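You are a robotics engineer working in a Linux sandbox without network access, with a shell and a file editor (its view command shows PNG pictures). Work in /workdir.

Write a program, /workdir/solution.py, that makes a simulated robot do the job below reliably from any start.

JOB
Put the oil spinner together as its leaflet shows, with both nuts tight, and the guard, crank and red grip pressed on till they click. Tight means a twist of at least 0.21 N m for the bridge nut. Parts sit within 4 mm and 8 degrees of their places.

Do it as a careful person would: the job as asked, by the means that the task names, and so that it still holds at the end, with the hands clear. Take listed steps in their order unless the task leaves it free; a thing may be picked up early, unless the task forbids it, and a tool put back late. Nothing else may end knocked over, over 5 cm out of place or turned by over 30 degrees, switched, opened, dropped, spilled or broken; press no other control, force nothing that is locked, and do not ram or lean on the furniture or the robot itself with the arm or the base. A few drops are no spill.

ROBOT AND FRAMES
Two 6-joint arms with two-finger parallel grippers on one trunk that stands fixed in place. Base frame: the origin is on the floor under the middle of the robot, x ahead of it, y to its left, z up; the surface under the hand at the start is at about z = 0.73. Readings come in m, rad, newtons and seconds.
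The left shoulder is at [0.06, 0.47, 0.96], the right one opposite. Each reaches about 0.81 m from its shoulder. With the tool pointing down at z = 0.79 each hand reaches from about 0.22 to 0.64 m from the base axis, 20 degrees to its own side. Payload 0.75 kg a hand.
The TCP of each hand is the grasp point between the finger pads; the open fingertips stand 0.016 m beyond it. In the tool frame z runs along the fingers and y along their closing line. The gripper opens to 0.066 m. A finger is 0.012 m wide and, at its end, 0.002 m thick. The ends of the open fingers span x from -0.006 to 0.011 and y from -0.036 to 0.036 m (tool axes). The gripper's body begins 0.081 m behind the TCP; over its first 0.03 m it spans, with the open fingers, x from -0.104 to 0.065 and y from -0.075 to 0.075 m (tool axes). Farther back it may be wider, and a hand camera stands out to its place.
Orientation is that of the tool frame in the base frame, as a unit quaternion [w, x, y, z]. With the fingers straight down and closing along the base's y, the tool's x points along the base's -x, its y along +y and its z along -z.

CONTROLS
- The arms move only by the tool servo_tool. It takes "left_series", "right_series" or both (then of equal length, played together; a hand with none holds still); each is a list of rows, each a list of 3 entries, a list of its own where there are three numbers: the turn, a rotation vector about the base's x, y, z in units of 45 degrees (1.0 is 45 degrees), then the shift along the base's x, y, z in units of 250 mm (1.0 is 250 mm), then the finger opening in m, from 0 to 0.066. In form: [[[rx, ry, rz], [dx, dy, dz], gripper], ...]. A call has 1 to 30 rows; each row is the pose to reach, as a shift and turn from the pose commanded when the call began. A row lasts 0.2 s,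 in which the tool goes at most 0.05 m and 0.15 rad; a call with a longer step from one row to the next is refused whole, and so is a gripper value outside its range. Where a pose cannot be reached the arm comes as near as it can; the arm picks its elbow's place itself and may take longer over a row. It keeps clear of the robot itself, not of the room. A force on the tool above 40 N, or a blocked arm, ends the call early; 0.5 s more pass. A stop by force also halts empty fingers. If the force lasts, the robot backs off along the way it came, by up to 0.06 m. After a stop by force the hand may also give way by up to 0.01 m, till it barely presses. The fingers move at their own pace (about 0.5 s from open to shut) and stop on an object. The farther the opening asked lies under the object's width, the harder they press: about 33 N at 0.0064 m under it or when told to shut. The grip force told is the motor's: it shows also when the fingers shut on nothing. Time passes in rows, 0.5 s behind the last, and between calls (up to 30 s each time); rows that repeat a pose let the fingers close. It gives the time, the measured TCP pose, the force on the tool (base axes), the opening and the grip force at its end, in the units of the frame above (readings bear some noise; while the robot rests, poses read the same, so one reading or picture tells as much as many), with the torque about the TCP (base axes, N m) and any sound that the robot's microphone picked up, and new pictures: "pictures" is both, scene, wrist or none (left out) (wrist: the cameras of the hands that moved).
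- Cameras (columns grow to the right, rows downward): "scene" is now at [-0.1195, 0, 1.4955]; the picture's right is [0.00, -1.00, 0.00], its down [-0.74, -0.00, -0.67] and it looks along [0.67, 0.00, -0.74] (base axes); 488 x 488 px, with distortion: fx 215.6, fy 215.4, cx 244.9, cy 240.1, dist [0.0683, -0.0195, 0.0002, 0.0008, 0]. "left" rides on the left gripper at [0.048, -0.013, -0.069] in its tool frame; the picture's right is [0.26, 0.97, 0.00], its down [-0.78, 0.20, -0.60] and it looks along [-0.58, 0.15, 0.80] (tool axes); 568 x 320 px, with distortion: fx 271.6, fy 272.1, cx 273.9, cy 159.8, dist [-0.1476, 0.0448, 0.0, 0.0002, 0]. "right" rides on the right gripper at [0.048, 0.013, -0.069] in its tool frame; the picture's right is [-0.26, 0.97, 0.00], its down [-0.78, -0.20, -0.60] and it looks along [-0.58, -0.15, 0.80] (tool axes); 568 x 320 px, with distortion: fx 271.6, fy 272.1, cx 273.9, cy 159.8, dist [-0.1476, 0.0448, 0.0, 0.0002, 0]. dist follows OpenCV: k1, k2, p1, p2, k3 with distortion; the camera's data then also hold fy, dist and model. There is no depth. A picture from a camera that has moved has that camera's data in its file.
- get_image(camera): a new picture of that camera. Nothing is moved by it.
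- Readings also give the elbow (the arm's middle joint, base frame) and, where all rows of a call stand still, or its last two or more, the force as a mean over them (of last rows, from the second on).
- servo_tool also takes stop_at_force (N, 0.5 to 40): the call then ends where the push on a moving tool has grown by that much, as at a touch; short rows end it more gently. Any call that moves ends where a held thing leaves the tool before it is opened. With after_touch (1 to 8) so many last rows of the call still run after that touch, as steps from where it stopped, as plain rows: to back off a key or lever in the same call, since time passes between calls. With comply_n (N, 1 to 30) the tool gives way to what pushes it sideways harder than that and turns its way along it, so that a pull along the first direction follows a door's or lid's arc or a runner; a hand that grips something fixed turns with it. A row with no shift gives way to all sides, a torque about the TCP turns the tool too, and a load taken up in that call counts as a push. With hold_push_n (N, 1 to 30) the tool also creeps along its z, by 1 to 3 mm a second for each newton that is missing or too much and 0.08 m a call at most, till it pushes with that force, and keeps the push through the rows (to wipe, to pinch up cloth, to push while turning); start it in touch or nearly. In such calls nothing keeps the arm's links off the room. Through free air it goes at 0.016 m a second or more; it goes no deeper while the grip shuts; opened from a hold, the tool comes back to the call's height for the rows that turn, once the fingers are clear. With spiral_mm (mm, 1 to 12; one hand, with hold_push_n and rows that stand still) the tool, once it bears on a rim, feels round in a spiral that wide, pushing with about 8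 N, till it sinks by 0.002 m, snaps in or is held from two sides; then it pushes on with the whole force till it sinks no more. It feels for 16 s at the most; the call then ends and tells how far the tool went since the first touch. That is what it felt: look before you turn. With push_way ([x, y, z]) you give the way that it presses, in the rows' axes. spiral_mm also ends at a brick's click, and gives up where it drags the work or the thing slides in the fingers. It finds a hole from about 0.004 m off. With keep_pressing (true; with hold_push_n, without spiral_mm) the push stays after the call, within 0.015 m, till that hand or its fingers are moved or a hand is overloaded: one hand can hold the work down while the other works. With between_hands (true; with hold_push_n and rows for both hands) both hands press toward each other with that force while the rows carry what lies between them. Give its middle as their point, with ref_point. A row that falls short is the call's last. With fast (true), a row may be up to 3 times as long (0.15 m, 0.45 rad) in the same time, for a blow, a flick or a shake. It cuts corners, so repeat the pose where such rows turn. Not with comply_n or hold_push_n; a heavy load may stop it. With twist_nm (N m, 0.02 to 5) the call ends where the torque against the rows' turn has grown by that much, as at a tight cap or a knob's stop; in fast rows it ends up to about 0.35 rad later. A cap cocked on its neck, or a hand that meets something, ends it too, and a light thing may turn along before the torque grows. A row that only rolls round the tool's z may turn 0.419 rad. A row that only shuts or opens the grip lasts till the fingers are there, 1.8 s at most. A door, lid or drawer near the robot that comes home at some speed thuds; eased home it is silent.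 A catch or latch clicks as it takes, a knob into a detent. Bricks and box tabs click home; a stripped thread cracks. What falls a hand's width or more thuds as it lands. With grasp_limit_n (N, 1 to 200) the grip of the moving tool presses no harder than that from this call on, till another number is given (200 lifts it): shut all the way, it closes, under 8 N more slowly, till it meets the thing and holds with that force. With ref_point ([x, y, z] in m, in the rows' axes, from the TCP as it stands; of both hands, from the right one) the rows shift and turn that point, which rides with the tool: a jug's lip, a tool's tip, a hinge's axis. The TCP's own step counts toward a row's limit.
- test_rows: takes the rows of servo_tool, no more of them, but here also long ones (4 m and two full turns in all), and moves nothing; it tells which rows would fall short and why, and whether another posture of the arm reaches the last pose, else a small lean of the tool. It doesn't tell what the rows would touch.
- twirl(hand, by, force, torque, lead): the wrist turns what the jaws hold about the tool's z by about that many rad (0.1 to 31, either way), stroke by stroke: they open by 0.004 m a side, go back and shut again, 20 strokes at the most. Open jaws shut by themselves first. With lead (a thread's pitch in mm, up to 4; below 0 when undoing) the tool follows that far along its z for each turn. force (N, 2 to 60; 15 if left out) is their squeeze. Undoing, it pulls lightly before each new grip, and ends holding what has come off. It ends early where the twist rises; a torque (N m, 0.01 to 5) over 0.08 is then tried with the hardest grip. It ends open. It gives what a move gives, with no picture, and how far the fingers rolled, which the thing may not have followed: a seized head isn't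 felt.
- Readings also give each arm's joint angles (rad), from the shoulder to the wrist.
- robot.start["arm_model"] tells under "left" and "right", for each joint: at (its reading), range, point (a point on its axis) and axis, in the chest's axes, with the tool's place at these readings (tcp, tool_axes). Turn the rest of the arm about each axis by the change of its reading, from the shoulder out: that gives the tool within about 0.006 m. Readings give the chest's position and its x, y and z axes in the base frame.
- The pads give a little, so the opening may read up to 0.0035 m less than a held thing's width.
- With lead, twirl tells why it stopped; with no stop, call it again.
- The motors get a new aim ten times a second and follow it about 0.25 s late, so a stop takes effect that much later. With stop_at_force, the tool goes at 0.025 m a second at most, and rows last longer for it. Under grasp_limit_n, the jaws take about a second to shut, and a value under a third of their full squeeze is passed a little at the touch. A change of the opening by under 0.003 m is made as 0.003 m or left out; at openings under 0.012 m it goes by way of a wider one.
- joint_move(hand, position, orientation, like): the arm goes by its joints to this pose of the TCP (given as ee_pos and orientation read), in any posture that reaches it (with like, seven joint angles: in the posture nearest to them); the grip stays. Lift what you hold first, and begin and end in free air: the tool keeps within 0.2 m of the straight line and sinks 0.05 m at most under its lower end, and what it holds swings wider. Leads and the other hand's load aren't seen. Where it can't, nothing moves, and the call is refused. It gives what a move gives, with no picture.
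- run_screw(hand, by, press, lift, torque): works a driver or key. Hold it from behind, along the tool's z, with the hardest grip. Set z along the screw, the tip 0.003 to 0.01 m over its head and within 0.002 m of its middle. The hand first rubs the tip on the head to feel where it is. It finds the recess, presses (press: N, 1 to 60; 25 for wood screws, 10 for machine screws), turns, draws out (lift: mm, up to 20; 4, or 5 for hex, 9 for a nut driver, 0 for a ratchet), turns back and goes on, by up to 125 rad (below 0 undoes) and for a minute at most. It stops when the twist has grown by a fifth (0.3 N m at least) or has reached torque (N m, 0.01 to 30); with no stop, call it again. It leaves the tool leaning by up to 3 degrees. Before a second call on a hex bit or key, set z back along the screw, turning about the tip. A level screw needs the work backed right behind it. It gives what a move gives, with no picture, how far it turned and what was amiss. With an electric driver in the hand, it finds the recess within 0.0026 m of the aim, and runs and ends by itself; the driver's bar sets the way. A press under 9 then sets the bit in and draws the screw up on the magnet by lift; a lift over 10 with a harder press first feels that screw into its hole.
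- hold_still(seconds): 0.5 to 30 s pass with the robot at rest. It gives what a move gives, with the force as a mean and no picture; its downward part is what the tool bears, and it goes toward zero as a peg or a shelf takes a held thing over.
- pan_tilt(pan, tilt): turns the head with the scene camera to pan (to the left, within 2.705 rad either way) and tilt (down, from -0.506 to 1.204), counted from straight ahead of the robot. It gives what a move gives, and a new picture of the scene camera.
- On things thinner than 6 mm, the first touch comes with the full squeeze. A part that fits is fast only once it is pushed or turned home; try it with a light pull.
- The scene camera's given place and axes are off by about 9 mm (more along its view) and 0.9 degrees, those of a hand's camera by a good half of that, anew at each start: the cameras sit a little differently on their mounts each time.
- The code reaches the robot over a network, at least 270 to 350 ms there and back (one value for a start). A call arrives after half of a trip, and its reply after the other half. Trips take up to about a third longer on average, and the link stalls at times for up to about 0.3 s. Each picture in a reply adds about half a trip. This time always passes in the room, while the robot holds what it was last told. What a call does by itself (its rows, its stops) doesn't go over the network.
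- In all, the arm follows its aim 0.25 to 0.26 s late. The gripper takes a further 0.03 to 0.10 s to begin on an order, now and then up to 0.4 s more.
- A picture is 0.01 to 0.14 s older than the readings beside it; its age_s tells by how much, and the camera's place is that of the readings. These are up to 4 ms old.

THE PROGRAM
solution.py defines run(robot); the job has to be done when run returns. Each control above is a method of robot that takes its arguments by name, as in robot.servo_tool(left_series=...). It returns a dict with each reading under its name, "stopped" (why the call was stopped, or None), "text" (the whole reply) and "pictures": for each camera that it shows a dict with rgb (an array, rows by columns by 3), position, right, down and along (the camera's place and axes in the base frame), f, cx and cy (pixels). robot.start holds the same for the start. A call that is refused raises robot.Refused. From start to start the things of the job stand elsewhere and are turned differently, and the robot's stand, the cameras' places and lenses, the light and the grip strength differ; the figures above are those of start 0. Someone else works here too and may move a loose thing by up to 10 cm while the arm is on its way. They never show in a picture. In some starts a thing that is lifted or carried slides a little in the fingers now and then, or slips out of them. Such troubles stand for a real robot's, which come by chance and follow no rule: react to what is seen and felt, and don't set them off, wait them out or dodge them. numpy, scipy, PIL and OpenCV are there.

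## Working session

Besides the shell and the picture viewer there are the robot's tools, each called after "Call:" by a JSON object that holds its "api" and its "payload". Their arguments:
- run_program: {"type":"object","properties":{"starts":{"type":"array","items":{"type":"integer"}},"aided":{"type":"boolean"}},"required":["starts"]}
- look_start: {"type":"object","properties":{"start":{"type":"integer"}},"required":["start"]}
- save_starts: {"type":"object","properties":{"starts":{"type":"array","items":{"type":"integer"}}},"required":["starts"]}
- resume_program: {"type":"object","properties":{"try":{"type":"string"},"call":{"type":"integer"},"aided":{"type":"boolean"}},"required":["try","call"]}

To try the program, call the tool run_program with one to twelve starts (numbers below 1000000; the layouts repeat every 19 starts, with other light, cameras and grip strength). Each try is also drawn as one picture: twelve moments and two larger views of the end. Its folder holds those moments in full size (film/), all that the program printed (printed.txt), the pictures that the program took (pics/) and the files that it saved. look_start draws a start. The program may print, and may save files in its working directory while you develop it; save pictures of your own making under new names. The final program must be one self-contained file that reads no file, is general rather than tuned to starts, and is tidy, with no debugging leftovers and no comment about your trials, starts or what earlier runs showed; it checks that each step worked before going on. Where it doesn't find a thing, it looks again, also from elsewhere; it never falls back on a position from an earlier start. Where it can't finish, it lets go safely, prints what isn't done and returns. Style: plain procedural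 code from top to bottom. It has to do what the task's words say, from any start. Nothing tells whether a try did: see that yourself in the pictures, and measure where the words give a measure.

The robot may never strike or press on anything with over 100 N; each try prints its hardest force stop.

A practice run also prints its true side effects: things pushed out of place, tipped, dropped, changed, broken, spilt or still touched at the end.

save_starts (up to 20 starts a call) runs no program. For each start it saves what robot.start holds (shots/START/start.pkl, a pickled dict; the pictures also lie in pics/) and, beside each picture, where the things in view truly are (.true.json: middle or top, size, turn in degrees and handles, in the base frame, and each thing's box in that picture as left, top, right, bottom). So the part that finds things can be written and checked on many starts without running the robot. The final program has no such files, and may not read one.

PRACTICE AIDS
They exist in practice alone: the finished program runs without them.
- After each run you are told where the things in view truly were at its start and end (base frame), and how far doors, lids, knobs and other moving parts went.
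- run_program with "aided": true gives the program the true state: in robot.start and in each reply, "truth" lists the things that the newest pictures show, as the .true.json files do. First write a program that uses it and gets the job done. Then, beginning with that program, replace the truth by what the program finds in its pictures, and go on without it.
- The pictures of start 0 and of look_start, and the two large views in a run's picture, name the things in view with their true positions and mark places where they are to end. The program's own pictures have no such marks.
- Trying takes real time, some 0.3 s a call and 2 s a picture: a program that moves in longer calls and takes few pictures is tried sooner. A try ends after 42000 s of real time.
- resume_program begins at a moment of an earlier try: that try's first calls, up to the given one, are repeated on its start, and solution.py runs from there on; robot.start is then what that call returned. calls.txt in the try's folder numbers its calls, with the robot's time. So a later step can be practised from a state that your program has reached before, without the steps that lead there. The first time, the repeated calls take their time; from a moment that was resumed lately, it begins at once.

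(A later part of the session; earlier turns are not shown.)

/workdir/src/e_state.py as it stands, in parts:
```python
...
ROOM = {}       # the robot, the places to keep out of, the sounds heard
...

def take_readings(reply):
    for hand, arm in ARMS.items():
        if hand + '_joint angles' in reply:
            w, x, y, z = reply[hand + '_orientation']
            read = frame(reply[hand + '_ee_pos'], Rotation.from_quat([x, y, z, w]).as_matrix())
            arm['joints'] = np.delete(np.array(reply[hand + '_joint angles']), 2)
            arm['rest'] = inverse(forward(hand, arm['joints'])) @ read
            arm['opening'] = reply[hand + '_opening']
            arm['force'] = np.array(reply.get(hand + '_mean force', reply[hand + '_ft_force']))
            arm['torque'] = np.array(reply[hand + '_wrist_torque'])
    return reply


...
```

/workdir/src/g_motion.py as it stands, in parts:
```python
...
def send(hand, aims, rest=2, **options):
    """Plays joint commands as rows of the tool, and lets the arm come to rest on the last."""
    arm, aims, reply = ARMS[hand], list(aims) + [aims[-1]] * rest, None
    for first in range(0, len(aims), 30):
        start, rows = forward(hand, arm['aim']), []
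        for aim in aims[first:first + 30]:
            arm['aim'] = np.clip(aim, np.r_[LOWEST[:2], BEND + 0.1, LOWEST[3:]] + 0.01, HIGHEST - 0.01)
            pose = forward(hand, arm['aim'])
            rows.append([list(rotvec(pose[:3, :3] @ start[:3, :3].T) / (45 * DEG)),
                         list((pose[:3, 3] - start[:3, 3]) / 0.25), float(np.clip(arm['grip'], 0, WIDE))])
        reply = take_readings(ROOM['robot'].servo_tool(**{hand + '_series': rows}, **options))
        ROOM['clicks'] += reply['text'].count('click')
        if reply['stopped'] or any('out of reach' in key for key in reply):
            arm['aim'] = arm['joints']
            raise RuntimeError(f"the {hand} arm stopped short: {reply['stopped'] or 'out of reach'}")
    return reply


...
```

```bash
cd /workdir && cat src/b_solids.py src/d_vision.py
```

```text
# ---------------------------------------------------------------- solid models

COLOURS = ('grey', 'green', 'orange', 'yellow', 'red', 'black', 'white')
FACES = np.array([[0, 3, 2, 1], [4, 5, 6, 7], [0, 1, 5, 4], [1, 2, 6, 5], [2, 3, 7, 6], [3, 0, 4, 7]])
BLOCK_EDGES = [(0, 1, 0, 2), (1, 2, 0, 3), (2, 3, 0, 4), (3, 0, 0, 5), (4, 5, 1, 2), (5, 6, 1, 3),
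               (6, 7, 1, 4), (7, 4, 1, 5), (0, 4, 5, 2), (1, 5, 2, 3), (2, 6, 3, 4), (3, 7, 4, 5)]


def lathe(colour, profile, x=0.0, y=0.0, kind='solid'):
    """A round solid from its (radius, height) corners in mm, counter-clockwise."""
    corners = np.array(profile, float) * MM
    step = np.roll(corners, -1, 0) - corners
    at, (r, high), low = np.array([x, y, 0]) * MM, corners.max(0), corners[:, 1].min()
    return {'colour': colour, 'kind': kind, 'corners': corners, 'at': at, 'bounds': at + [(-r, -r, low), (r, r, high)],
            'normals': unit(np.stack([step[:, 1], -step[:, 0]], 1))}


def tube(colour, inner, outer, low, high, x=0.0, y=0.0, bevel=0.0, kind='solid'):
    top = [(outer, high - bevel), (outer - bevel, high)] if bevel else [(outer, high)]
    return lathe(colour, [(inner, low), (outer, low)] + top + [(inner, high)], x, y, kind)


def block(colour, bottom, low, high, top=None, edges=BLOCK_EDGES):
    """A six-sided solid between two rectangles (x0, x1, y0, y1), in mm."""
    points = np.array([(r[i], r[j], z) for r, z in ((bottom, low), (top or bottom, high))
                       for i, j in ((0, 2), (1, 2), (1, 3), (0, 3))], float) * MM
    quads = points[FACES]
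    normals = unit(np.cross(quads[:, 2] - quads[:, 0], quads[:, 3] - quads[:, 1]))
    return {'colour': colour, 'kind': 'solid', 'points': points, 'normals': normals,
            'offsets': np.sum(normals * quads[:, 0], 1), 'edges': edges, 'bounds': (points.min(0), points.max(0))}


def along(a, b, gap):
    count = max(1, int(np.linalg.norm(b - a) / gap))
    return a + np.outer((np.arange(count) + 0.5) / count, b - a)


def block_outline(solid, eye, gap):
    front = solid['normals'] @ eye > solid['offsets']
    for i, j, f, g in solid['edges']:
        if front[f] != front[g]:
            a, b = solid['points'][i], solid['points'][j]
            yield (along(a, b, gap), unit(b - a), solid['normals'][f if front[f] else g],
                   solid['normals'][f] + solid['normals'][g], 1.0)


def lathe_outline(solid, eye, gap):
    corners, normals, at = solid['corners'], solid['normals'], solid['at']
    eye = eye - at
    for i, (r, z) in enumerate(corners):
        before, after = normals[i - 1], normals[i]
        bend = np.arctan2(before[0] * after[1] - before[1] * after[0], before @ after)
        if solid['kind'] == 'hole' and r > corners[0, 0]:
            continue
        if r > 0 and bend > 0.01:
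            count = max(8, int(2 * np.pi * r / gap))
            angle = np.arange(count) * 2 * np.pi / count
            out = np.stack([np.cos(angle), np.sin(angle), 0 * angle], 1)
            points = out * r + UP * z
            n0, n1 = out * before[0] + UP * before[1], out * after[0] + UP * after[1]
            f0, f1 = np.sum(n0 * (eye - points), 1) > 0, np.sum(n1 * (eye - points), 1) > 0
            weight = np.where(f0 != f1, 1.0, 0.4 * (f0 & (bend > 1.2)))
            keep = weight > 0
            yield ((points + at)[keep], np.cross(UP, out)[keep], (n0 * f0[:, None] + n1 * f1[:, None])[keep],
                   (n0 + n1)[keep], weight[keep])
        r1, z1 = corners[(i + 1) % len(corners)]
        if after[0] > 0.3 and abs(z1 - z) > 0.6 * gap:
            cosine = (after[0] * r + after[1] * (z - eye[2])) / (after[0] * np.hypot(eye[0], eye[1]) + 1e-12)
            for side in (-1, 1) if abs(cosine) < 1 else ():
                angle = bearing_of(eye) + side * np.arccos(cosine)
                out = np.array([np.cos(angle), np.sin(angle), 0])
                a, b, normal = at + out * r + UP * z, at + out * r1 + UP * z1, out * after[0] + UP * after[1]
                yield along(a, b, gap), unit(b - a), normal, normal, 1.0


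def outline(model, eye, gap):
    """Rows of point, tangent, facing normal, outward direction, weight, colour and solid along a model's edges."""
    rows = [np.zeros((0, 15))]
    for number, solid in enumerate(model):
        for points, tangent, facing, outward, weight in (
                block_outline if 'points' in solid else lathe_outline)(solid, eye, gap):
            part = np.empty((len(points), 15))
            part[:, :3], part[:, 3:6], part[:, 6:9], part[:, 9:12] = points, tangent, facing, outward
            part[:, 12], part[:, 13], part[:, 14] = weight, COLOURS.index(solid['colour']), number
            rows.append(part)
    return np.concatenate(rows)


def hidden_by(model, points, eye):
    """Which of the points the model hides from the eye (all in the model's frame)."""
    hidden = np.zeros(len(points), bool)
    ray = eye - points + 1e-9
    for solid in model:
        if solid['kind'] != 'solid':
            continue
        if 'points' in solid:
            speed = ray @ solid['normals'].T
            t = (solid['offsets'] - points @ solid['normals'].T) / speed
            hidden |= np.where(speed < 0, t, 0).max(1).clip(0) < np.where(speed > 0, t, 1).min(1).clip(None, 1)
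            continue
        p = points - solid['at']
        a, b, c = (ray[:, :2] ** 2).sum(1), (ray[:, :2] * p[:, :2]).sum(1), (p[:, :2] ** 2).sum(1)
        for (r0, z0), (r1, z1) in zip(solid['corners'], np.roll(solid['corners'], -1, 0)):
            if z0 == z1:
                t = (z0 - p[:, 2]) / ray[:, 2]
                square = a * t * t + 2 * b * t + c
                hidden |= (t > 0) & (t < 1) & ((square - r0 * r0) * (square - r1 * r1) < 0)
            elif r0 + r1 > 0:
                slope = (r1 - r0) / (z1 - z0)
                u, v = r0 + slope * (p[:, 2] - z0), slope * ray[:, 2]
                qa, qb = a - v * v, b - u * v
                disc = qb * qb - qa * (c - u * u)
                for sign in (-1, 1):
                    t = (sign * np.sqrt(np.abs(disc)) - qb) / qa
                    z = p[:, 2] + t * ray[:, 2]
                    hidden |= (disc > 0) & (t > 0) & (t < 1) & ((z - z0) * (z - z1) < 0)
    return hidden



def surface(model, gap=5 * MM):
    """Points strewn over a model's faces."""
    found = []
    for solid in model:
        if 'points' in solid:
            for a, b, c, d in solid['points'][FACES[1:]]:
                for s in np.linspace(0, 1, int(np.linalg.norm(d - a) / gap) + 2):
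                    found.append(np.linspace(a + (d - a) * s, b + (c - b) * s, int(np.linalg.norm(b - a) / gap) + 2))
        elif solid['kind'] != 'hole':
            for a, b in zip(solid['corners'], np.roll(solid['corners'], -1, 0)):
                for r, z in np.linspace(a, b, int(np.linalg.norm(b - a) / gap) + 1, endpoint=False):
                    angle = np.linspace(0, 2 * np.pi, int(2 * np.pi * r / gap) + 3, endpoint=False)
                    found.append(solid['at'] + np.stack([r * np.cos(angle), r * np.sin(angle), z + 0 * angle], 1))
    return np.concatenate(found)


def within(points, low, high):
    return points[:, ((points > low[:, None]) & (points < high[:, None])).all(0)]


def gaps_to(model, pose, cloud, most=30 * MM):
    """For each solid of a model (a round one taken as the ring round it) the gap to a cloud of 3 x n points."""
    bounds = np.array([solid['bounds'] for solid in model]) + [[-most], [most]]
    cloud = within(pose[:3, :3].T @ (cloud - pose[:3, 3:]), bounds[:, 0].min(0), bounds[:, 1].max(0))
    gaps = np.full(len(model), most)
    for k, solid in enumerate(model if cloud.size else ()):
        points = within(cloud, *bounds[k])
        if 'points' in solid:
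            beyond = solid['normals'] @ points - solid['offsets'][:, None]
        else:
            (r0, z0), (r1, z1) = solid['corners'].min(0), solid['corners'].max(0)
            r = np.hypot(*(points[:2] - solid['at'][:2, None]))
            beyond = np.stack([r - r1, r0 - r, points[2] - z1, z0 - points[2]])
        gaps[k] = np.min(np.sqrt((np.maximum(beyond, 0) ** 2).sum(0)) + np.minimum(beyond.max(0), 0), initial=most)
    return gaps

# ---------------------------------------------------------------- fitting models to pictures

def project(view, points):
    """Pixels of points given in the camera's frame."""
    k1, k2, p1, p2, k3 = view['dist']
    depth = np.maximum(points[..., 2], 1e-4)
    x, y = np.clip(points[..., 0] / depth, -1.8, 1.8), np.clip(points[..., 1] / depth, -1.8, 1.8)
    r2 = x * x + y * y
    gain = 1 + r2 * (k1 + r2 * (k2 + r2 * k3))
    return np.stack([x * gain + 2 * p1 * x * y + p2 * (r2 + 2 * x * x),
                     y * gain + p1 * (r2 + 2 * y * y) + 2 * p2 * x * y], -1) * view['focal'] + view['centre']


def in_sight(view, points):
    """Which points (in the camera's frame) fall into the picture and beside the hand's own fingers."""
    pixel = project(view, points)
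    height, width = view['open'].shape
    inside = (points[..., 2] > 0.02) & (pixel > 4).all(-1) & (pixel < (width - 5, height - 5)).all(-1)
    inside[inside] = view['open'][pixel[inside][:, 1].astype(int), pixel[inside][:, 0].astype(int)]
    return inside


def ramp(value, low, high):
    return np.clip((value - low) / (high - low), 0, 1)


def colour_maps(image):
    """How well each pixel suits each of COLOURS, from 0 to 1."""
    hue, sat, val = cv2.split(cv2.cvtColor(cv2.GaussianBlur(image, (0, 0), 0.8) + 2, cv2.COLOR_RGB2HSV))
    hue = np.where(hue > 300, hue - 360, hue)
    maps = {'grey': ramp(sat, 0.6, 0.4),
            'green': ramp(hue, 100, 125) * ramp(hue, 195, 175) * ramp(sat, 0.2, 0.35),
            'orange': ramp(hue, 8, 15) * ramp(hue, 38, 32) * ramp(sat, 0.5, 0.65),
            'yellow': ramp(hue, 28, 35) * ramp(hue, 70, 58) * ramp(sat, 0.55, 0.72),
            'red': ramp(hue, -20, -10) * ramp(hue, 16, 10) * ramp(sat, 0.5, 0.65),
            'black': ramp(val, 90, 50) * ramp(sat, 0.7, 0.5),
            'white': ramp(sat, 0.35, 0.22) * ramp(val, 50, 100)}
    return np.stack([maps[name] for name in COLOURS]).astype(np.float32)


def new_view(picture):
    image = picture['rgb'].astype(np.float32)
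    return {'image': image, 'colours': colour_maps(image), 'maps': {}, 'open': np.ones(image.shape[:2], bool),
            'focal': np.array([picture['f'], picture.get('fy', picture['f'])]),
            'centre': np.array([picture['cx'], picture['cy']]), 'dist': picture.get('dist', np.zeros(5))}


def search_maps(view, spread):
    """Edge strength in eight directions, then the colour maps, smeared over about 'spread' pixels."""
    if 'edges' not in view:
        soft = cv2.GaussianBlur(np.log(view['image'] + 20), (0, 0), 0.7)
        gx, gy = cv2.Sobel(soft, -1, 1, 0) / 8, cv2.Sobel(soft, -1, 0, 1) / 8
        xx, xy, yy = (gx * gx).sum(2), (gx * gy).sum(2), (gy * gy).sum(2)
        slope = [np.sqrt(np.abs(xx * np.cos(a) ** 2 + xy * np.sin(2 * a) + yy * np.sin(a) ** 2)).astype(np.float32)
                 for a in np.arange(8) * np.pi / 8]
        across = [np.maximum(slope[i] - 1.5 * slope[i - 4] - 0.005, 0) for i in range(8)]
        view['edges'] = [g / (g + 0.04) for g in across]
    if spread not in view['maps']:
        disc = cv2.getStructuringElement(cv2.MORPH_ELLIPSE, (2 * int(spread * 0.7) + 1,) * 2)
        edges = [cv2.GaussianBlur(cv2.dilate(e, disc), (0, 0), spread * 0.6) for e in view['edges']]
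        edges = [e - 0.7 * cv2.blur(e, (int(6 * spread) + 9,) * 2) for e in edges]
        view['maps'][spread] = np.stack(edges + [cv2.GaussianBlur(c, (0, 0), spread * 0.6) for c in view['colours']])
    return view['maps'][spread]


def visible_edges(items, poses, gap_px):
    """For each item (view, model, weight) the edge points that its picture should show."""
    outlines = []
    for (view, model, weight), pose in zip(items, poses):
        eye = inverse(pose)[:3, 3]
        rows = outline(model if weight else [], eye, gap_px * max(np.linalg.norm(eye), 0.07) / view['focal'][0])
        outlines.append(rows[in_sight(view, carry(pose, rows[:, :3]))])
    owner = np.concatenate([np.full(len(rows), k) for k, rows in enumerate(outlines)])
    lifted = np.concatenate([carry(pose, rows[:, :3] + rows[:, 6:9] * 0.3 * MM) for rows, pose in zip(outlines, poses)])
    seen = np.ones(len(owner), bool)
    for (view, model, _), pose in zip(items, poses):
        test, back = seen & np.array([item[0] is view for item in items])[owner], inverse(pose)
        seen[test] = ~hidden_by(model, carry(back, lifted[test]), back[:3, 3])
    found = []
    for k, ((view, _, weight), pose) in enumerate(zip(items, poses)):
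        rows = outlines[k][seen[owner == k]]
        points = carry(pose, rows[:, :3])
        pixel = project(view, points)
        tangent = project(view, points + rows[:, 3:6] @ pose[:3, :3].T * 1e-4) - pixel
        outward = project(view, points + rows[:, 9:12] @ pose[:3, :3].T * 1e-4) - pixel
        normal = unit(tangent)[:, ::-1] * (1, -1)
        normal *= np.where(np.sum(normal * outward, 1) < 0, -1, 1)[:, None]
        length = np.linalg.norm(tangent, axis=1) * points[:, 2] / (1e-4 * view['focal'][0])
        moves = [axis + 0 * points for axis in np.eye(3)] + [np.cross(axis, points - pose[:3, 3]) for axis in np.eye(3)]
        found.append({'pixel': pixel, 'normal': normal, 'colour': rows[:, 13].astype(int), 'solid': rows[:, 14],
                      'weight': weight * rows[:, 12] * np.minimum(length, 1),
                      'slope': (project(view, points + np.array(moves) * 1e-5) - pixel).transpose(1, 2, 0) / 1e-5})
    return found


def suitability(view, edges, moves, spread):
    """How well an outline suits the picture's edges and colours after each of some small moves (6 x n)."""
    maps = search_maps(view, spread)
    height, width = maps.shape[1:]
    u, v = [edges['pixel'][:, k, None].astype(np.float32) + 0.5
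            + edges['slope'][:, k].astype(np.float32) @ moves.astype(np.float32) for k in (0, 1)]
    direction = np.round(np.arctan2(*edges['normal'].T[::-1]) / (np.pi / 8)).astype(int) % 8
    total = 0
    for layer, side, gain in ((direction, 0, 1.0), (8 + edges['colour'], -1, 0.5), (8 + edges['colour'], 1, -0.3)):
        step = (edges['normal'] * side * (1.5 + 0.5 * spread)).astype(np.float32)
        index = (np.clip(u + step[:, :1], 0, width - 1).astype(np.int32)
                 + width * (np.clip(v + step[:, 1:], 0, height - 1).astype(np.int32) + height * layer[:, None]))
        total = total + gain * edges['weight'].astype(np.float32) @ maps.take(index)
    return total


def coarse_fit(items, poses_of, twists, spreads):
    """Random search, ever narrower, for the x at which edges and colours suit the pictures best."""
    random = np.random.default_rng(0)
    x = np.zeros(twists.shape[2])
    scatter = np.eye(len(x)) * 1.2
    for spread in spreads:
        found, origin = visible_edges(items, poses_of(x), 6), x
        amount = sum(edges['weight'].sum() for edges in found) + 1e-9
        for _ in range(2):
            tries = x + random.standard_normal((700, len(x))) @ scatter.T
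            tries[0] = x
            score = sum(suitability(item[0], edges, twist @ (tries - origin).T, spread) / amount
                        for item, edges, twist in zip(items, found, twists) if len(edges['pixel']))
            best = tries[np.argsort(0.002 * (tries ** 2).sum(1) - score)[:30]]
            x = best[:6].mean(0)
            scatter = np.linalg.cholesky(0.8 * (best - x).T @ (best - x) / 30 + 0.2 * scatter @ scatter.T)
    return x


def nearest_edges(view, edges, reach):
    """Along each edge point's normal: the offset to the likeliest edge in the picture, and its clearness."""
    half = int(2.5 * reach) + 3
    steps = np.arange(-half, half + 0.1, 0.5)
    line = edges['pixel'][:, None] + edges['normal'][:, None] * steps[:, None]
    tangent = (edges['normal'][:, ::-1] * (1, -1))[:, None]
    strip = sum(cv2.remap(view['image'], (line + tangent * k).astype(np.float32), None, cv2.INTER_CUBIC,
                          borderMode=cv2.BORDER_REPLICATE) for k in (-1.2, 0, 1.2)) / 3
    change = strip[:, 3:] - strip[:, :-3]
    slope = np.sqrt((change ** 2).sum(2) + 3 * ((change - change.mean(2, keepdims=True)) ** 2).sum(2))
    left, mid, right = slope[:, :-2], slope[:, 1:-1], slope[:, 2:]
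    offset = steps[2:-3] + 0.25 + np.clip(0.25 * (right - left) / np.maximum(2 * mid - left - right, 1e-6), -0.3, 0.3)
    floor = 5 + 0.08 * strip[:, 2:-3].mean(2)
    clear = mid ** 2 / (mid ** 2 + floor ** 2) * ((mid >= left) & (mid > right))
    pick = np.argmax(clear * mid ** 0.5 * np.exp(-0.5 * (offset / reach) ** 2), 1)[:, None]
    return np.take_along_axis(offset, pick, 1)[:, 0], np.take_along_axis(clear, pick, 1)[:, 0]


def fit(items, poses_of, size, spreads=(6, 3, 1.5)):
    """Finds the x (in units of its expected scatter) for which the items' outlines lie on the pictures' edges.

    poses_of(x) gives each item's pose in its camera's frame. Returns x, its covariance and, for each item,
    how much outline is in view, how much of that lies on an edge and how much has its colour.
    """
    before = np.array(poses_of(np.zeros(size)))
    change = (np.array([poses_of(step) for step in np.eye(size) * 1e-3]) - before) / 1e-3
    spin = change[..., :3, :3] @ before[:, :3, :3].transpose(0, 2, 1)
    twists = np.concatenate([change[..., :3, 3], spin[..., [2, 0, 1], [1, 2, 0]]], 2).transpose(1, 2, 0)
    effect = np.concatenate([twist * [[1], [1], [1], [0.05], [0.05], [0.05]]
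                             for twist, item in zip(twists, items) if item[2]])
    strengths, ways = np.linalg.svd(effect, full_matrices=False)[1:]
    ways = ways[:max(1, np.sum(strengths > 1 * MM))].T
    x = ways @ coarse_fit(items, lambda few: poses_of(ways @ few), twists @ ways, spreads)
    for reach in (2.5, 2.0, 1.5, 1.2, 1.2, 1.2):
        normal_matrix, pull, marks = np.eye(size), -x, np.zeros((len(items), 3))
        for (view, _, _), edges, twist, mark in zip(items, visible_edges(items, poses_of(x), 3), twists, marks):
            if len(edges['pixel']) < 2:
                continue
            offset, clear = nearest_edges(view, edges, reach)
            weight = edges['weight'] * clear / (1 + (offset / (0.7 * reach)) ** 2) ** 2
            rows = np.c_[np.einsum('ij,ijk->ik', edges['normal'], edges['slope']), offset,
                         edges['normal'], np.ones(len(offset))]
            for solid in np.unique(edges['solid']):
                # Each solid may look a little shifted or swollen; the last three columns take that up.
                sums = rows.T @ (rows * (weight * (edges['solid'] == solid))[:, None])
                sums /= 1 + sums[9, 9] / 80
                sums = sums[:7, :7] - sums[:7, 7:] @ np.linalg.solve(sums[7:, 7:] + np.diag([16, 16, 4]), sums[7:, :7])
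                normal_matrix = normal_matrix + twist.T @ sums[:6, :6] @ twist
                pull = pull + twist.T @ sums[:6, 6]
            u, v = np.round(edges['pixel'] - 2 * edges['normal']).astype(int).T
            mark[:] = edges['weight'] @ np.c_[rows[:, 9], clear * np.exp(-0.3 * offset ** 2),
                                              view['colours'][edges['colour'], v, u]]
        x = x + np.linalg.solve(normal_matrix, pull)
    return x, np.linalg.inv(normal_matrix), marks
```

```bash
cd /workdir && cat dev/hooks.py dev/j_a.py dev/j_b.py dev/mk.sh dev/lg.sh dev/tr.sh dev/truth.py dev/rp.py; ls runs
```

```text
# ================================================================ dev hooks
import pickle, time, os, traceback, copy
np.set_printoptions(precision=1, suppress=True, linewidth=220)
DEV = {'calls': [], 'views': [], 'obs': [], 'truth': {}, 'n': 0, 't0': time.time(), 'tag': '', 'log': open('log.txt', 'w')}

def note(*a):
    print(f"[{DEV['n']}]", *a, file=DEV['log'], flush=True)

class Spy:
    def __init__(s, robot): s.r = robot; s.start = robot.start; s.Refused = robot.Refused
    def __getattr__(s, k):
        def call(**kw):
            r = getattr(s.r, k)(**kw); DEV['n'] += 1
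            if r.get('truth'):
                DEV['things'] = r['truth']['things'] if isinstance(r['truth'], dict) else r['truth']
                for t in DEV['things']:
                    if t['name'] in TRUE_NAMES and t['name'] != 'bridge nut':
                        n = TRUE_NAMES[t['name']]; old = DEV['truth'].get(n); DEV['truth'][n] = t
                        if old and THINGS.get(n, {}).get('on') not in HANDS and np.linalg.norm(np.subtract(old['centre'], t['centre'])) > 0.0035: note('MOVED', n, old['centre'], t['centre'], 'tilt', t['tilt'])
            odd = {a: b for a, b in r.items() if not a.startswith(('left_', 'right_')) and 'allow a turn' not in a and a not in ('text', 't', 'pictures', 'truth', 'taken', 'chest position', 'chest axes', 'head pan, tilt') and b}
            if 'click' in r.get('text', ''): note('TEXT', [l for l in r['text'].splitlines() if 'click' in l])
            if odd: note('ODD', str(odd)[:170]); trace('ODD', str(odd)[:100])
            DEV['calls'].append(dict(n=DEV['n'], k=k, tag=[f.name for f in traceback.extract_stack()[-7:-1]], r={a: b for a, b in r.items() if a not in ('pictures', 'text')}, aim={h: ARMS[h].get('aim') for h in ARMS}))
            return r
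        return call

def pack(view):
    if 'id' not in view:
        view['id'] = len(DEV['views'])
        DEV['views'].append({**{k: view[k] for k in ('focal', 'centre', 'dist', 'hand', 'arms', 'pose', 'id') if k in view}, 'n': DEV['n'], 'things': DEV.get('things'),
                             'png': cv2.imencode('.png', view['image'].astype(np.uint8))[1]})
    return view['id']

def snapshot():
    return dict(copy.deepcopy(dict(arms=ARMS, things=THINGS, cov=COVARIANCE)), room={k: copy.copy(v) for k, v in ROOM.items() if k not in ('robot', 'survey')})

def versus(name):
    if name not in THINGS: return ''
    m = middle_of(name); t = DEV['truth'].get(name)
    if name in NUTS: t = min([t for t in DEV.get('things', []) if t['name'] == 'bridge nut'], key=lambda t: np.linalg.norm(t['centre'] - m), default=None)
    p = pose_of(name); s = f"{name}@{THINGS[name]['on']} {m * 1000} tilt {np.arccos(np.clip(p[2, 2], -1, 1)) / DEG:.1f}"
    if KIT[name]['turns']: s += f" yaw {bearing_of(p[:3, 0]) / DEG:.1f}"
    if t: s += f" | err {(m - t['centre']) * 1000} T{t['tilt']} Y{wrapped((t['yaw'] + 90) * DEG) / DEG:.0f}"
    return s

def hook(f):
    g = globals()[f.__name__[2:]]
    globals()[f.__name__[2:]] = lambda *a, **k: f(g, *a, **k)

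@hook
def h_hand_view(g, hand):
    v = g(hand); pack(v); return v
@hook
def h_scene_view(g):
    v = g(); pack(v); return v
@hook
def h_weigh(g, *a, **k):
    DEV['trial'] = g(*a, **k); return DEV['trial']
@hook
def h_observe(g, views, names, *a, **k):
    before = snapshot(); t = time.time(); ok = g(views, names, *a, **k); tr = DEV['trial']
    DEV['obs'].append(dict(f='observe', views=[pack(v) for v in views], names=list(names), a=a, k=k, before=before, after=snapshot(), change=tr['change'], ok=ok))
    note(f"obs{len(DEV['obs']) - 1}", ''.join(v['hand'][0] for v in views), 'ok' if ok else 'FAIL', ' '.join(f'{n}:{s:.2f}' for n, s in tr['scores'].items()), f"x2={tr['surprise']:.0f} {time.time() - t:.1f}s", versus(names[0]))
    return ok
@hook
def h_recognise(g, name, views, guess):
    before = snapshot(); t = time.time(); s = g(name, views, guess)
    DEV['obs'].append(dict(f='recognise', views=[pack(v) for v in views], names=[name], guess=guess, before=before, after=snapshot(), ok=True))
    note(f"obs{len(DEV['obs']) - 1} recognise {s:.2f} {time.time() - t:.1f}s", versus(name)); return s
@hook
def h_spot(g, name, views, *a):
    before = snapshot(); t = time.time(); r = g(name, views, *a)
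    DEV['obs'].append(dict(f='spot', a=a, views=[pack(v) for v in views], names=[name], before=before, after=before, ok=True))
    note(f"obs{len(DEV['obs']) - 1} spot {name} {time.time() - t:.1f}s", *[carry(p, MIDDLES[name])[:2] * 1000 for p in r]); return r

def dev_run(robot, job):
    try:
        job(Spy(robot))
    except Exception:
        print(traceback.format_exc()[-300:]); note(traceback.format_exc())
    finally:
        pickle.dump({k: DEV[k] for k in ('calls', 'views', 'obs', 'marks') if k in DEV}, open('dev.pkl', 'wb'))
        print(f"real {time.time() - DEV['t0']:.0f}s")

def short(v): return '[' + ' '.join(f'{x:.1f}' for x in v) + ']'
def trace(*a): print(f"[{DEV['n']}]", *a, file=DEV.setdefault('trace', open('trace.txt', 'a')), flush=True)
@hook
def h_steer(g, hand, pose, *a, **k):
    before = tool_pose(hand); g(hand, pose, *a, **k); arm = ARMS[hand]
    n = holding(hand); pt = THINGS[n]['pose'][:3, 3] if n else PAD
    m, t = miss(hand, pose, pt)
    trace(hand[0], traceback.extract_stack()[-3].name, 'want', short((carry(pose, pt) - carry(before, pt)) * 1000), 'miss', short(m * 1000), f'{t / DEG:.1f}d z={(carry(tool_pose(hand), pt)[2] - BOARD) * 1000:.1f}', 'F', short(arm['force']), f'push {a[0]} ' + tru(n or 'guard') if a and a[0] else '')
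def traced(fname):
    g = globals()[fname]
    def f(hand, *a, **k):
        before = tool_pose(hand); r = g(hand, *a, **k); arm = ARMS[hand]
        trace(hand[0], fname.upper(), 'moved', short(miss(hand, before, PAD)[0] * 1000), f"open {arm['opening'] * 1000:.1f}", 'F', short(arm['force']), 'T', np.round(arm['torque'] * 100), 'lag', np.round((arm['aim'] - arm['joints'] - sag(hand, arm['joints'])) * 1000).astype(int))
        return r
    globals()[fname] = f
for fname in ('ease', 'set_grip'): traced(fname)
@hook
def h_plan_move(g, name, *a):
    t = time.time(); r = g(name, *a)
    if r:
        txt = ''
        for st in r[:2]:
            c, gr = best_grasp(st, r[2]); tool = st['pose'] @ GRASPS[name]['tools'][gr]
            txt += f" | cost {c:.1f} grasp {tuple(map(int, gr))} slant {np.arccos(min(1, -tool[2, 2])) / DEG:.0f} at {short(st['pose'][:3, 3] * 1000)}"
        note('PLAN', name, r[0]['hand'], 'seat' if r[1]['seat'] else 'spot', txt, f'{time.time() - t:.1f}s')
    return r
def logged(fname):
    g = globals()[fname]
    def f(*a, **k):
        DEV.setdefault('marks', []).append(dict(n=DEV['n'], f=fname, args=copy.deepcopy([{x: y for x, y in v.items() if x != 'cloud'} if isinstance(v, dict) else v for v in a]), state=snapshot()))
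        who = a[0]['name'] if a and isinstance(a[0], dict) else a[0] if a else ''
        note(f"mark{len(DEV['marks']) - 1} >>", fname, who); trace('>>', fname, who)
        r = g(*a, **k)
        if np.ndim(r) == 0 and r is not None and r is not True and r is not np.True_: note('<<', fname, r if not isinstance(r, float) else f'{r * 1000:.1f}')
        return r
    globals()[fname] = f
for fname in ('install', 'take', 'put_down', 'bring_over', 'slide_on', 'let_go', 'press_home', 'screw_down', 'press_guard', 'inspect', 'recover'):
    if fname in globals(): logged(fname)

def resume_state(robot, blob):
    import base64, zlib
    m = pickle.loads(zlib.decompress(base64.b64decode(blob))); s = m['state']
    ARMS.update(s['arms']); THINGS.update(s['things']); COVARIANCE[:] = s['cov']; ROOM.update(s['room']); ROOM['robot'] = robot
    old = {h: ARMS[h]['joints'] for h in HANDS}; take_readings(robot.start); DEV['n'] = m['n']
    for name in PARTS: GRASPS[name] = list_grasps(name)
    note('resumed; joints differ by', [np.round((ARMS[h]['joints'] - old[h]) * 1000) for h in HANDS])
    return m['args']

def tru(*names):
    return ' '.join(f"{n}{[int(round(v * 1000)) for v in DEV['truth'][n]['centre']]}T{DEV['truth'][n]['tilt']}" for n in names if n in DEV['truth'])
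def end_mark():
    DEV.setdefault('marks', []).append(dict(n=DEV['n'], f='end', args=[], state=snapshot())); note(f"mark{len(DEV['marks']) - 1} end")

def job(robot):
    wake_up(robot)
    install('grip', False)
    for name in PARTS[:5]:
        install(name)
    DEV['marks'].append(dict(n=DEV['n'], f='end', args=[], state=snapshot())); note(f"mark{len(DEV['marks']) - 1} end")

def run(robot):
    dev_run(robot, job)

def job(robot):
    name, opening, _ = resume_state(robot, BLOB)
    let_go(name, opening, 'base')
    watch(name)
    if press_guard():
        watch(name)
        for name in PARTS[5:7]:
            install(name)
    end_mark()

def run(robot):
    dev_run(robot, job)
#!/bin/bash
# mk.sh JOB [RUN MARK]: builds the dev solution; with RUN MARK embeds that state as BLOB for resume_program
cd /workdir && cat src/*.py dev/truth.py dev/hooks.py dev/$1.py > solution.py
if [ -n "$2" ]; then python - $2 $3 <<'P' >> solution.py
import sys,glob,pickle,base64,zlib
a,_,b=sys.argv[1].partition('_'); d=glob.glob(f'/workdir/runs/{int(a):03d}_start{b or "*"}')[0]
m=pickle.load(open(d+'/dev.pkl','rb'))['marks'][int(sys.argv[2])]
for x in m['args']:
    if isinstance(x,dict) and 'joints' in x: x['joints']=None; x['cost']=None
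print('BLOB =',repr(base64.b64encode(zlib.compress(pickle.dumps(m)))))
print(d,'call',m['n'],m['f'],file=sys.stderr)
P
fi
python -m py_compile solution.py && rm -rf __pycache__
#!/bin/bash
# lg.sh RUN [from] : short log
d=$(ls -d /workdir/runs/$(printf %03d ${1%%_*})_start$([[ $1 == *_* ]] && echo ${1##*_} || echo '*') | head -1)
awk -v f=${2:-0} -v t=${3:-99999} '/^\[/{n=substr($1,2)+0; if(n>=f && n<=t) print}' $d/log.txt | sed -E 's/ [0-9.]+s / /; s/\[ +/[/g; s/  +/ /g; s/(ok [a-z ]+:[0-9.]+)( [a-z ]+:0\.[6-9][0-9])+/\1/' | cut -c1-190
#!/bin/bash
d=$(ls -d /workdir/runs/$(printf %03d ${1%%_*})_start$([[ $1 == *_* ]] && echo ${1##*_} || echo '*') | head -1)
awk -v f=${2:-0} -v t=${3:-99999} '/^\[/{n=substr($1,2)+0; if(n>=f && n<=t) print}' $d/trace.txt | sed -E 's/\[ +/[/g; s/  +/ /g' | cut -c1-150

TRUE_NAMES={'drip cup':'cup','oil pan':'pan','thrust bush':'bush','spin basket':'basket','spinner lid':'lid','bridge bar':'bridge','top bearing':'bearing','splash guard':'guard','bridge nut':'nut','crank':'crank','crank grip':'grip','spinner base':'base'}
def true_things(things):
    out={}; nuts=sorted([t for t in things if t['name']=='bridge nut'],key=lambda t:t['centre'][1])
    for t in things:
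        n=TRUE_NAMES.get(t['name'])
        if n is None: continue
        if n=='nut': n=NUTS[nuts.index(t)]
        out[n]=t
    return out
def true_pose(n,t):
    yaw=(t['yaw']+90)*DEG
    R=about_z(yaw)
    if t['tilt']>50: R=about_z(yaw+90*DEG)@about_y(t['tilt']*DEG)
    return frame(np.array(t['centre'])-carry(R,MIDDLES[n]))@R
def layout_truth(s):
    import json
    return true_things(json.load(open(f'/workdir/shots/{s%19}/pics/000_scene.true.json'))['things'])
# replay helpers for dev.pkl
exec(open('/workdir/dev/load.py').read())
np.set_printoptions(precision=1,suppress=True,linewidth=200)
def load_run(run):
    global D, VC
    run=str(run)
    a,_,b=run.partition('_')
    d=glob.glob(f'/workdir/runs/{int(a):03d}_start{b or "*"}')[0]
    D=pickle.load(open(d+'/dev.pkl','rb')); VC={}
    return D
def restore(s):
    import copy
    ARMS.clear(); ARMS.update(copy.deepcopy(s['arms'])); THINGS.clear(); THINGS.update(copy.deepcopy(s['things']))
    COVARIANCE[:]=s['cov']; ROOM.update(s['room'])
def get_view(i):
    if i not in VC:
        v=D['views'][i]; im=cv2.imdecode(v['png'],1)
        w=new_view(dict(rgb=im,f=v['focal'][0],fy=v['focal'][1],cx=v['centre'][0],cy=v['centre'][1],dist=v['dist']))
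        w.update({k:v[k] for k in ('hand','arms','pose','id','things','n') if k in v})
        if 'hand' in w: mask_fingers(w)
        VC[i]=w
    return VC[i]
def draw(view,names=None,s=1.5,label='',crop=None,gam=0.75,lines=True):
    im=(255*(view['image'][...,::-1]/255.)**gam).astype(np.uint8)
    im=cv2.resize(im,None,fx=s,fy=s,interpolation=cv2.INTER_CUBIC if s>=1 else cv2.INTER_AREA)
    eye=inverse(camera_pose(view))
    tools={h:tool_pose(h,view['arms'][h]) for h in HANDS} if 'arms' in view else None
    ns=list(THINGS); items=[(view,KIT[n]['model'],1) for n in ns]; poses=[eye@pose_of(n,tools) for n in ns]
    if tools:
        o=OTHER[view['hand']]; ns.append(o); items.append((view,fingers(view['arms'][o]['opening'])+HAND_BODY,1)); poses.append(eye@tools[o])
    if lines:
      for n,e in zip(ns,visible_edges(items,poses,3)):
        for p in e['pixel']:
            u,v=np.round((p+0.5)*s-0.5).astype(int); k=1 if s<2.5 else 2
            im[v:v+k,u:u+k]=(255,0,255) if names and n in names else (255,255,0)
    if crop:
        c=project(view,carry(eye@pose_of(names[0],tools),MIDDLES[names[0]]))*s
        im=cv2.getRectSubPix(im,(crop,crop),tuple(np.round(c)+0.5*(crop%2==0)))
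    if 'hand' in view: im=np.ascontiguousarray(im[::-1,::-1])
    cv2.putText(im,label,(3,12),0,0.45,(0,255,255),1)
    return im
if __name__=='__main__':
    # rp.py RUN cols scale crop obs...   (obs: N after, bN before, rN raw, vN view id with the last state)
    load_run(sys.argv[1]); cols=int(sys.argv[2]); s=float(sys.argv[3]); crop=int(sys.argv[4]); ims=[]
    for a in sys.argv[5:]:
        if a[0]=='v':
            i=int(a[1:]); os_=[o for o in D['obs'] if max(o['views'])>=i] or D['obs'][-1:]
            restore(os_[0]['after']); ims.append(draw(get_view(i),os_[0]['names'],s,a,0,lines=False)); continue
        o=D['obs'][int(a.lstrip('br'))]; restore(o['before' if a[0]=='b' else 'after'])
        for i in o['views']: ims.append(draw(get_view(i),o['names'],s,f"{a} v{i} {o['names'][0]}",crop,lines=a[0]!='r'))
    mont(ims,cols)
002_start1
003_start0
004_start0
005_start0
006_start0
006_start21
007_start21
008_start2
009_start2
010_start2
010_start8
011_start2
012_start2
013_start0
014_start0
015_start0
016_start0
017_start0
018_start0
019_start0
020_start0
021_start0
022_start0
```

```bash
cd /workdir && python - <<'P'
import re
p='src/g_motion.py'; s=open(p).read()
s=s.replace("        ROOM['clicks'] += reply['text'].count('click')\n","")
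open(p,'w').write(s)
p='src/e_state.py'; s=open(p).read()
s=s.replace("def take_readings(reply):\n","def take_readings(reply):\n    ROOM['clicks'] += any(sound in str(reply.get('heard')) for sound in ('snap', 'click'))\n")
open(p,'w').write(s)
P
dev/mk.sh j_b 19 30
```

```text
/workdir/runs/019_start0 call 409 let_go
```

Call:
{"api": "resume_program", "payload": {"try": "019_start0", "call": 409, "aided": true}}

```text
start 0: the program ran to its end; ended at 947 s after 54 calls; force stops 0; side effects: none; picture: runs/023_start0/film.png
truly, at the start (base frame, m): drip cup middle [0.434, 0.447, 0.751], turned 114.0 degrees; oil pan middle [0.273, 0.248, 0.752], turned -180.0 degrees; thrust bush middle [0.32, 0.446, 0.745], turned 177.0 degrees; spin basket middle [0.239, -0.172, 0.797], turned -167.0 degrees; spinner lid middle [0.443, -0.195, 0.75], turned -90.0 degrees; bridge bar middle [0.238, 0.02, 0.744], turned -90.0 degrees; top bearing middle [0.497, 0.422, 0.748], turned -14.0 degrees; splash guard middle [0.438, 0.265, 0.771], turned 81.0 degrees; bridge nut middle [0.248, -0.305, 0.745], turned -90.0 degrees; bridge nut middle [0.299, -0.417, 0.742], turned -20.0 degrees; crank middle [0.317, -0.289, 0.752], turned 147.0 degrees; crank grip middle [0.517, -0.344, 0.749], turned 26.0 degrees; spinner base middle [0.409, 0.02, 0.827], turned -90.0 degrees; beige work board middle [0.358, 0.02, 0.738], turned -90.0 degrees; spinner leaflet middle [0.662, 0.054, 0.863], turned -91.0 degrees
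truly, at the end (base frame, m): drip cup middle [0.336, 0.02, 0.763], turned 113.0 degrees; oil pan middle [0.421, 0.02, 0.796], turned -89.0 degrees; spin basket middle [0.433, 0.02, 0.869], turned 132.0 degrees; spinner lid middle [0.448, -0.19, 0.75], turned -90.0 degrees; bridge bar middle [0.238, 0.02, 0.744], turned -90.0 degrees; top bearing middle [0.497, 0.422, 0.748], turned -14.0 degrees; splash guard middle [0.434, 0.02, 0.835], turned 32.0 degrees; bridge nut middle [0.248, -0.305, 0.745], turned -90.0 degrees; bridge nut middle [0.299, -0.417, 0.742], turned -21.0 degrees; crank middle [0.318, -0.289, 0.752], turned 147.0 degrees; crank grip middle [0.344, -0.134, 0.754], turned 117.0 degrees; spinner base middle [0.409, 0.02, 0.827], turned -90.0 degrees; beige work board middle [0.358, 0.02, 0.738], turned -90.0 degrees; spinner leaflet middle [0.662, 0.054, 0.863], turned -91.0 degrees; bag spout middle [0.478, -0.505, 0.763], turned -90.0 degrees; spacer sleeve middle [0.533, -0.575, 0.797], turned -90.0 degrees
^^^^^^^^^^^^^^^^^
  File "solution.py", line 1041, in send
    raise RuntimeError(f"the {hand} arm stopped short: {reply['stopped'] or 'out of reach'}")
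RuntimeError: the right arm stopped short: stopped in row 5 (right hand): the held thing left the tool; the commanded pose is now the measured one

real 162s
```

```bash
cd /workdir && dev/lg.sh 23; dev/tr.sh 23 425
```

```text
[409] resumed; joints differ by [array([0., 2., -3., -4., 5., 5.]), array([0., -1., 2., 14., -9., -16.])]
[409] mark0 >> let_go guard
[415] obs0 lr ok guard:0.81 bush:0.00 pan:0.80 x2=8 guard@base [431.6 15.8 835.8] tilt 0.4 | err [-1.4 -4.2 -0.2] T0 Y122
[415] mark1 >> press_guard 
[420] obs1 lr ok guard:0.79 cup:0.00 bush:0.00 pan:0.17 x2=8 guard@base [431.6 15.8 836.1] tilt 0.3 | err [-1.4 -4.2 0.1] T0 Y122
[427] mark2 >> press_home ('left', 'right')
[435] ODD {'heard': 'snap'}
[445] obs2 lr ok guard:0.59 cup:0.00 bush:0.00 pan:0.10 x2=3 guard@base [431.7 15.8 836.1] tilt 0.3 | err [-2.3 -4.2 1.1] T0 Y122
[445] mark3 >> install lid
[445] PLAN lid right seat | cost 0.5 grasp (17, 9) slant 25 at [440.1 -199.8 738.0] | cost 0.3 grasp (17, 5) slant 25 at [432.2 15.5 861.7] 0.0s
[445] mark4 >> take lid
[451] obs3 r ok lid:0.85 x2=0 lid@table [440.5 -200.1 749.9] tilt 0.1 | err [-2.5 -5.1 -0.1] T0 Y0
[453] obs4 r ok lid:0.81 x2=1 lid@table [440.5 -200. 749.9] tilt 0.2 | err [-2.5 -5. -0.1] T0 Y0
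[457] obs5 r ok lid:0.76 x2=1 lid@table [440.6 -200. 749.8] tilt 0.1 | err [-2.4 -5. -0.2] T0 Y0
[462] obs6 r ok lid:0.80 x2=0 lid@right [441.8 -199.1 777.6] tilt 0.4 | err [-2.2 -5.1 -0.4] T0 Y0
[462] mark5 >> bring_over lid
[463] ODD {'stopped': 'stopped in row 5 (right hand): the held thing left the tool; the commanded pose is now the measured one', 'stopped in row 5 (right hand)': 'the held thing le
[463] Traceback (most recent call last):
[425] r settle want [-0.2 -0.3 -8.8] miss [0.3 -0.1 -0.1] 0.1d z=142.2 F [1.6 1.4 3.7] 
[426] r lower want [-0.0 0.0 -3.0] miss [-0.5 -0.5 -1.8] 0.4d z=137.4 F [-1.1 -1.0 2.9] 
[427] r lower want [-0.0 -0.0 -4.0] miss [1.1 1.2 3.5] 0.6d z=136.9 F [-0.8 -2.0 7.1] 
[427] >> press_home ('left', 'right')
[428] l press_home want [0.0 0.0 -1.2] miss [0.3 -0.1 1.1] 0.4d z=136.3 F [-1.8 1.5 7.7] push 3.0 guard[433, 20, 836]T0
[429] r press_home want [-0.0 0.0 -1.2] miss [0.4 0.2 1.1] 0.4d z=136.7 F [-4.2 -4.9 7.6] push 3.0 guard[433, 20, 836]T0
[430] l press_home want [-0.6 0.0 -1.2] miss [-0.1 -0.0 0.5] 0.3d z=135.7 F [-2.3 3.0 10.1] push 5.0 guard[433, 20, 836]T1
[431] r press_home want [0.0 -0.4 -1.2] miss [-0.0 0.3 0.9] 0.4d z=136.2 F [-3.6 -4.3 9.9] push 5.0 guard[433, 20, 836]T1
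[432] l press_home want [0.2 0.1 -1.2] miss [-0.1 -0.2 1.2] 0.5d z=135.6 F [-4.1 4.7 14.4] push 7.0 guard[433, 20, 836]T1
[433] r press_home want [-0.0 -0.3 -1.2] miss [0.3 0.4 1.1] 0.5d z=136.1 F [-4.2 -6.5 15.6] push 7.0 guard[433, 20, 836]T1
[434] l press_home want [-0.2 0.0 -1.2] miss [0.3 -0.1 1.1] 0.8d z=135.4 F [-5.8 7.2 16.8] push 9.0 guard[433, 20, 836]T1
[435] ODD {'heard': 'snap'}
[435] r press_home want [-0.4 -0.4 -1.2] miss [0.6 0.1 0.6] 0.4d z=135.5 F [-3.0 -3.4 13.8] push 9.0 guard[433, 20, 835]T0
[436] l press_guard want [0.0 0.0 0.0] miss [0.0 0.0 -0.1] 0.4d z=135.3 F [0.3 0.9 5.9] push 5 guard[433, 20, 835]T0
[437] r press_guard want [0.0 0.0 0.0] miss [0.0 -0.0 0.1] 0.1d z=135.7 F [-0.3 0.1 4.2] push 5 guard[434, 20, 835]T0
[438] l EASE moved [0.5 -0.1 0.2] open 13.9 F [0.8 -0.4 -0.4] T [4. -1. -1.] lag [0 0 0 -6 0 7]
[439] r EASE moved [0.1 0.0 0.0] open 13.6 F [0.9 -0.4 -0.2] T [17. -1. 8.] lag [-2 0 0 -2 2 -1]
[440] l glide want [-3.7 9.3 14.5] miss [0.3 0.7 -1.9] 0.3d z=148.2 F [4.6 -3.8 -4.6] 
[441] l glide want [-4.0 8.6 16.4] miss [-1.0 -0.3 -1.0] 0.1d z=163.7 F [4.8 -4.9 -4.4] 
[442] r glide want [-3.8 -9.3 14.5] miss [-0.9 1.4 -0.1] 0.3d z=150.2 F [5.9 4.6 -5.0] 
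[443] r glide want [-3.0 -10.7 14.6] miss [-0.6 0.2 1.4] 0.2d z=166.2 F [5.3 3.1 -5.2] 
[445] >> install lid
[445] >> take lid
[454] r glide want [-0.8 2.7 -13.4] miss [-0.4 -0.8 -1.2] 0.2d z=50.4 F [-3.8 -3.1 2.2] 
[455] r glide want [-0.4 3.5 -12.2] miss [-0.9 0.2 -1.0] 0.0d z=37.3 F [-4.7 -2.5 2.7] 
[456] r glide want [0.1 2.5 -12.4] miss [1.0 -0.7 0.1] 0.2d z=24.9 F [-5.3 -3.6 3.2] 
[458] r settle want [-0.9 0.6 -4.2] miss [0.5 0.5 0.3] 0.3d z=21.1 F [-4.1 -2.4 3.2] 
[459] r SET_GRIP moved [0.9 0.6 -0.1] open 33.0 F [-4.2 -2.4 1.8] T [0. 5. 2.] lag [0 10 0 3 0 -6]
[460] r glide want [0.0 0.0 15.0] miss [-1.5 -0.3 -1.8] 0.4d z=12.9 F [3.0 2.3 -5.9] 
[461] r glide want [1.5 0.3 16.8] miss [-0.3 0.2 -2.3] 0.3d z=27.4 F [0.6 0.4 -5.1] 
[462] >> bring_over lid
[463] ODD {'stopped': 'stopped in row 5 (right hand): the held thing left the tool; the commanded pose is now 
```

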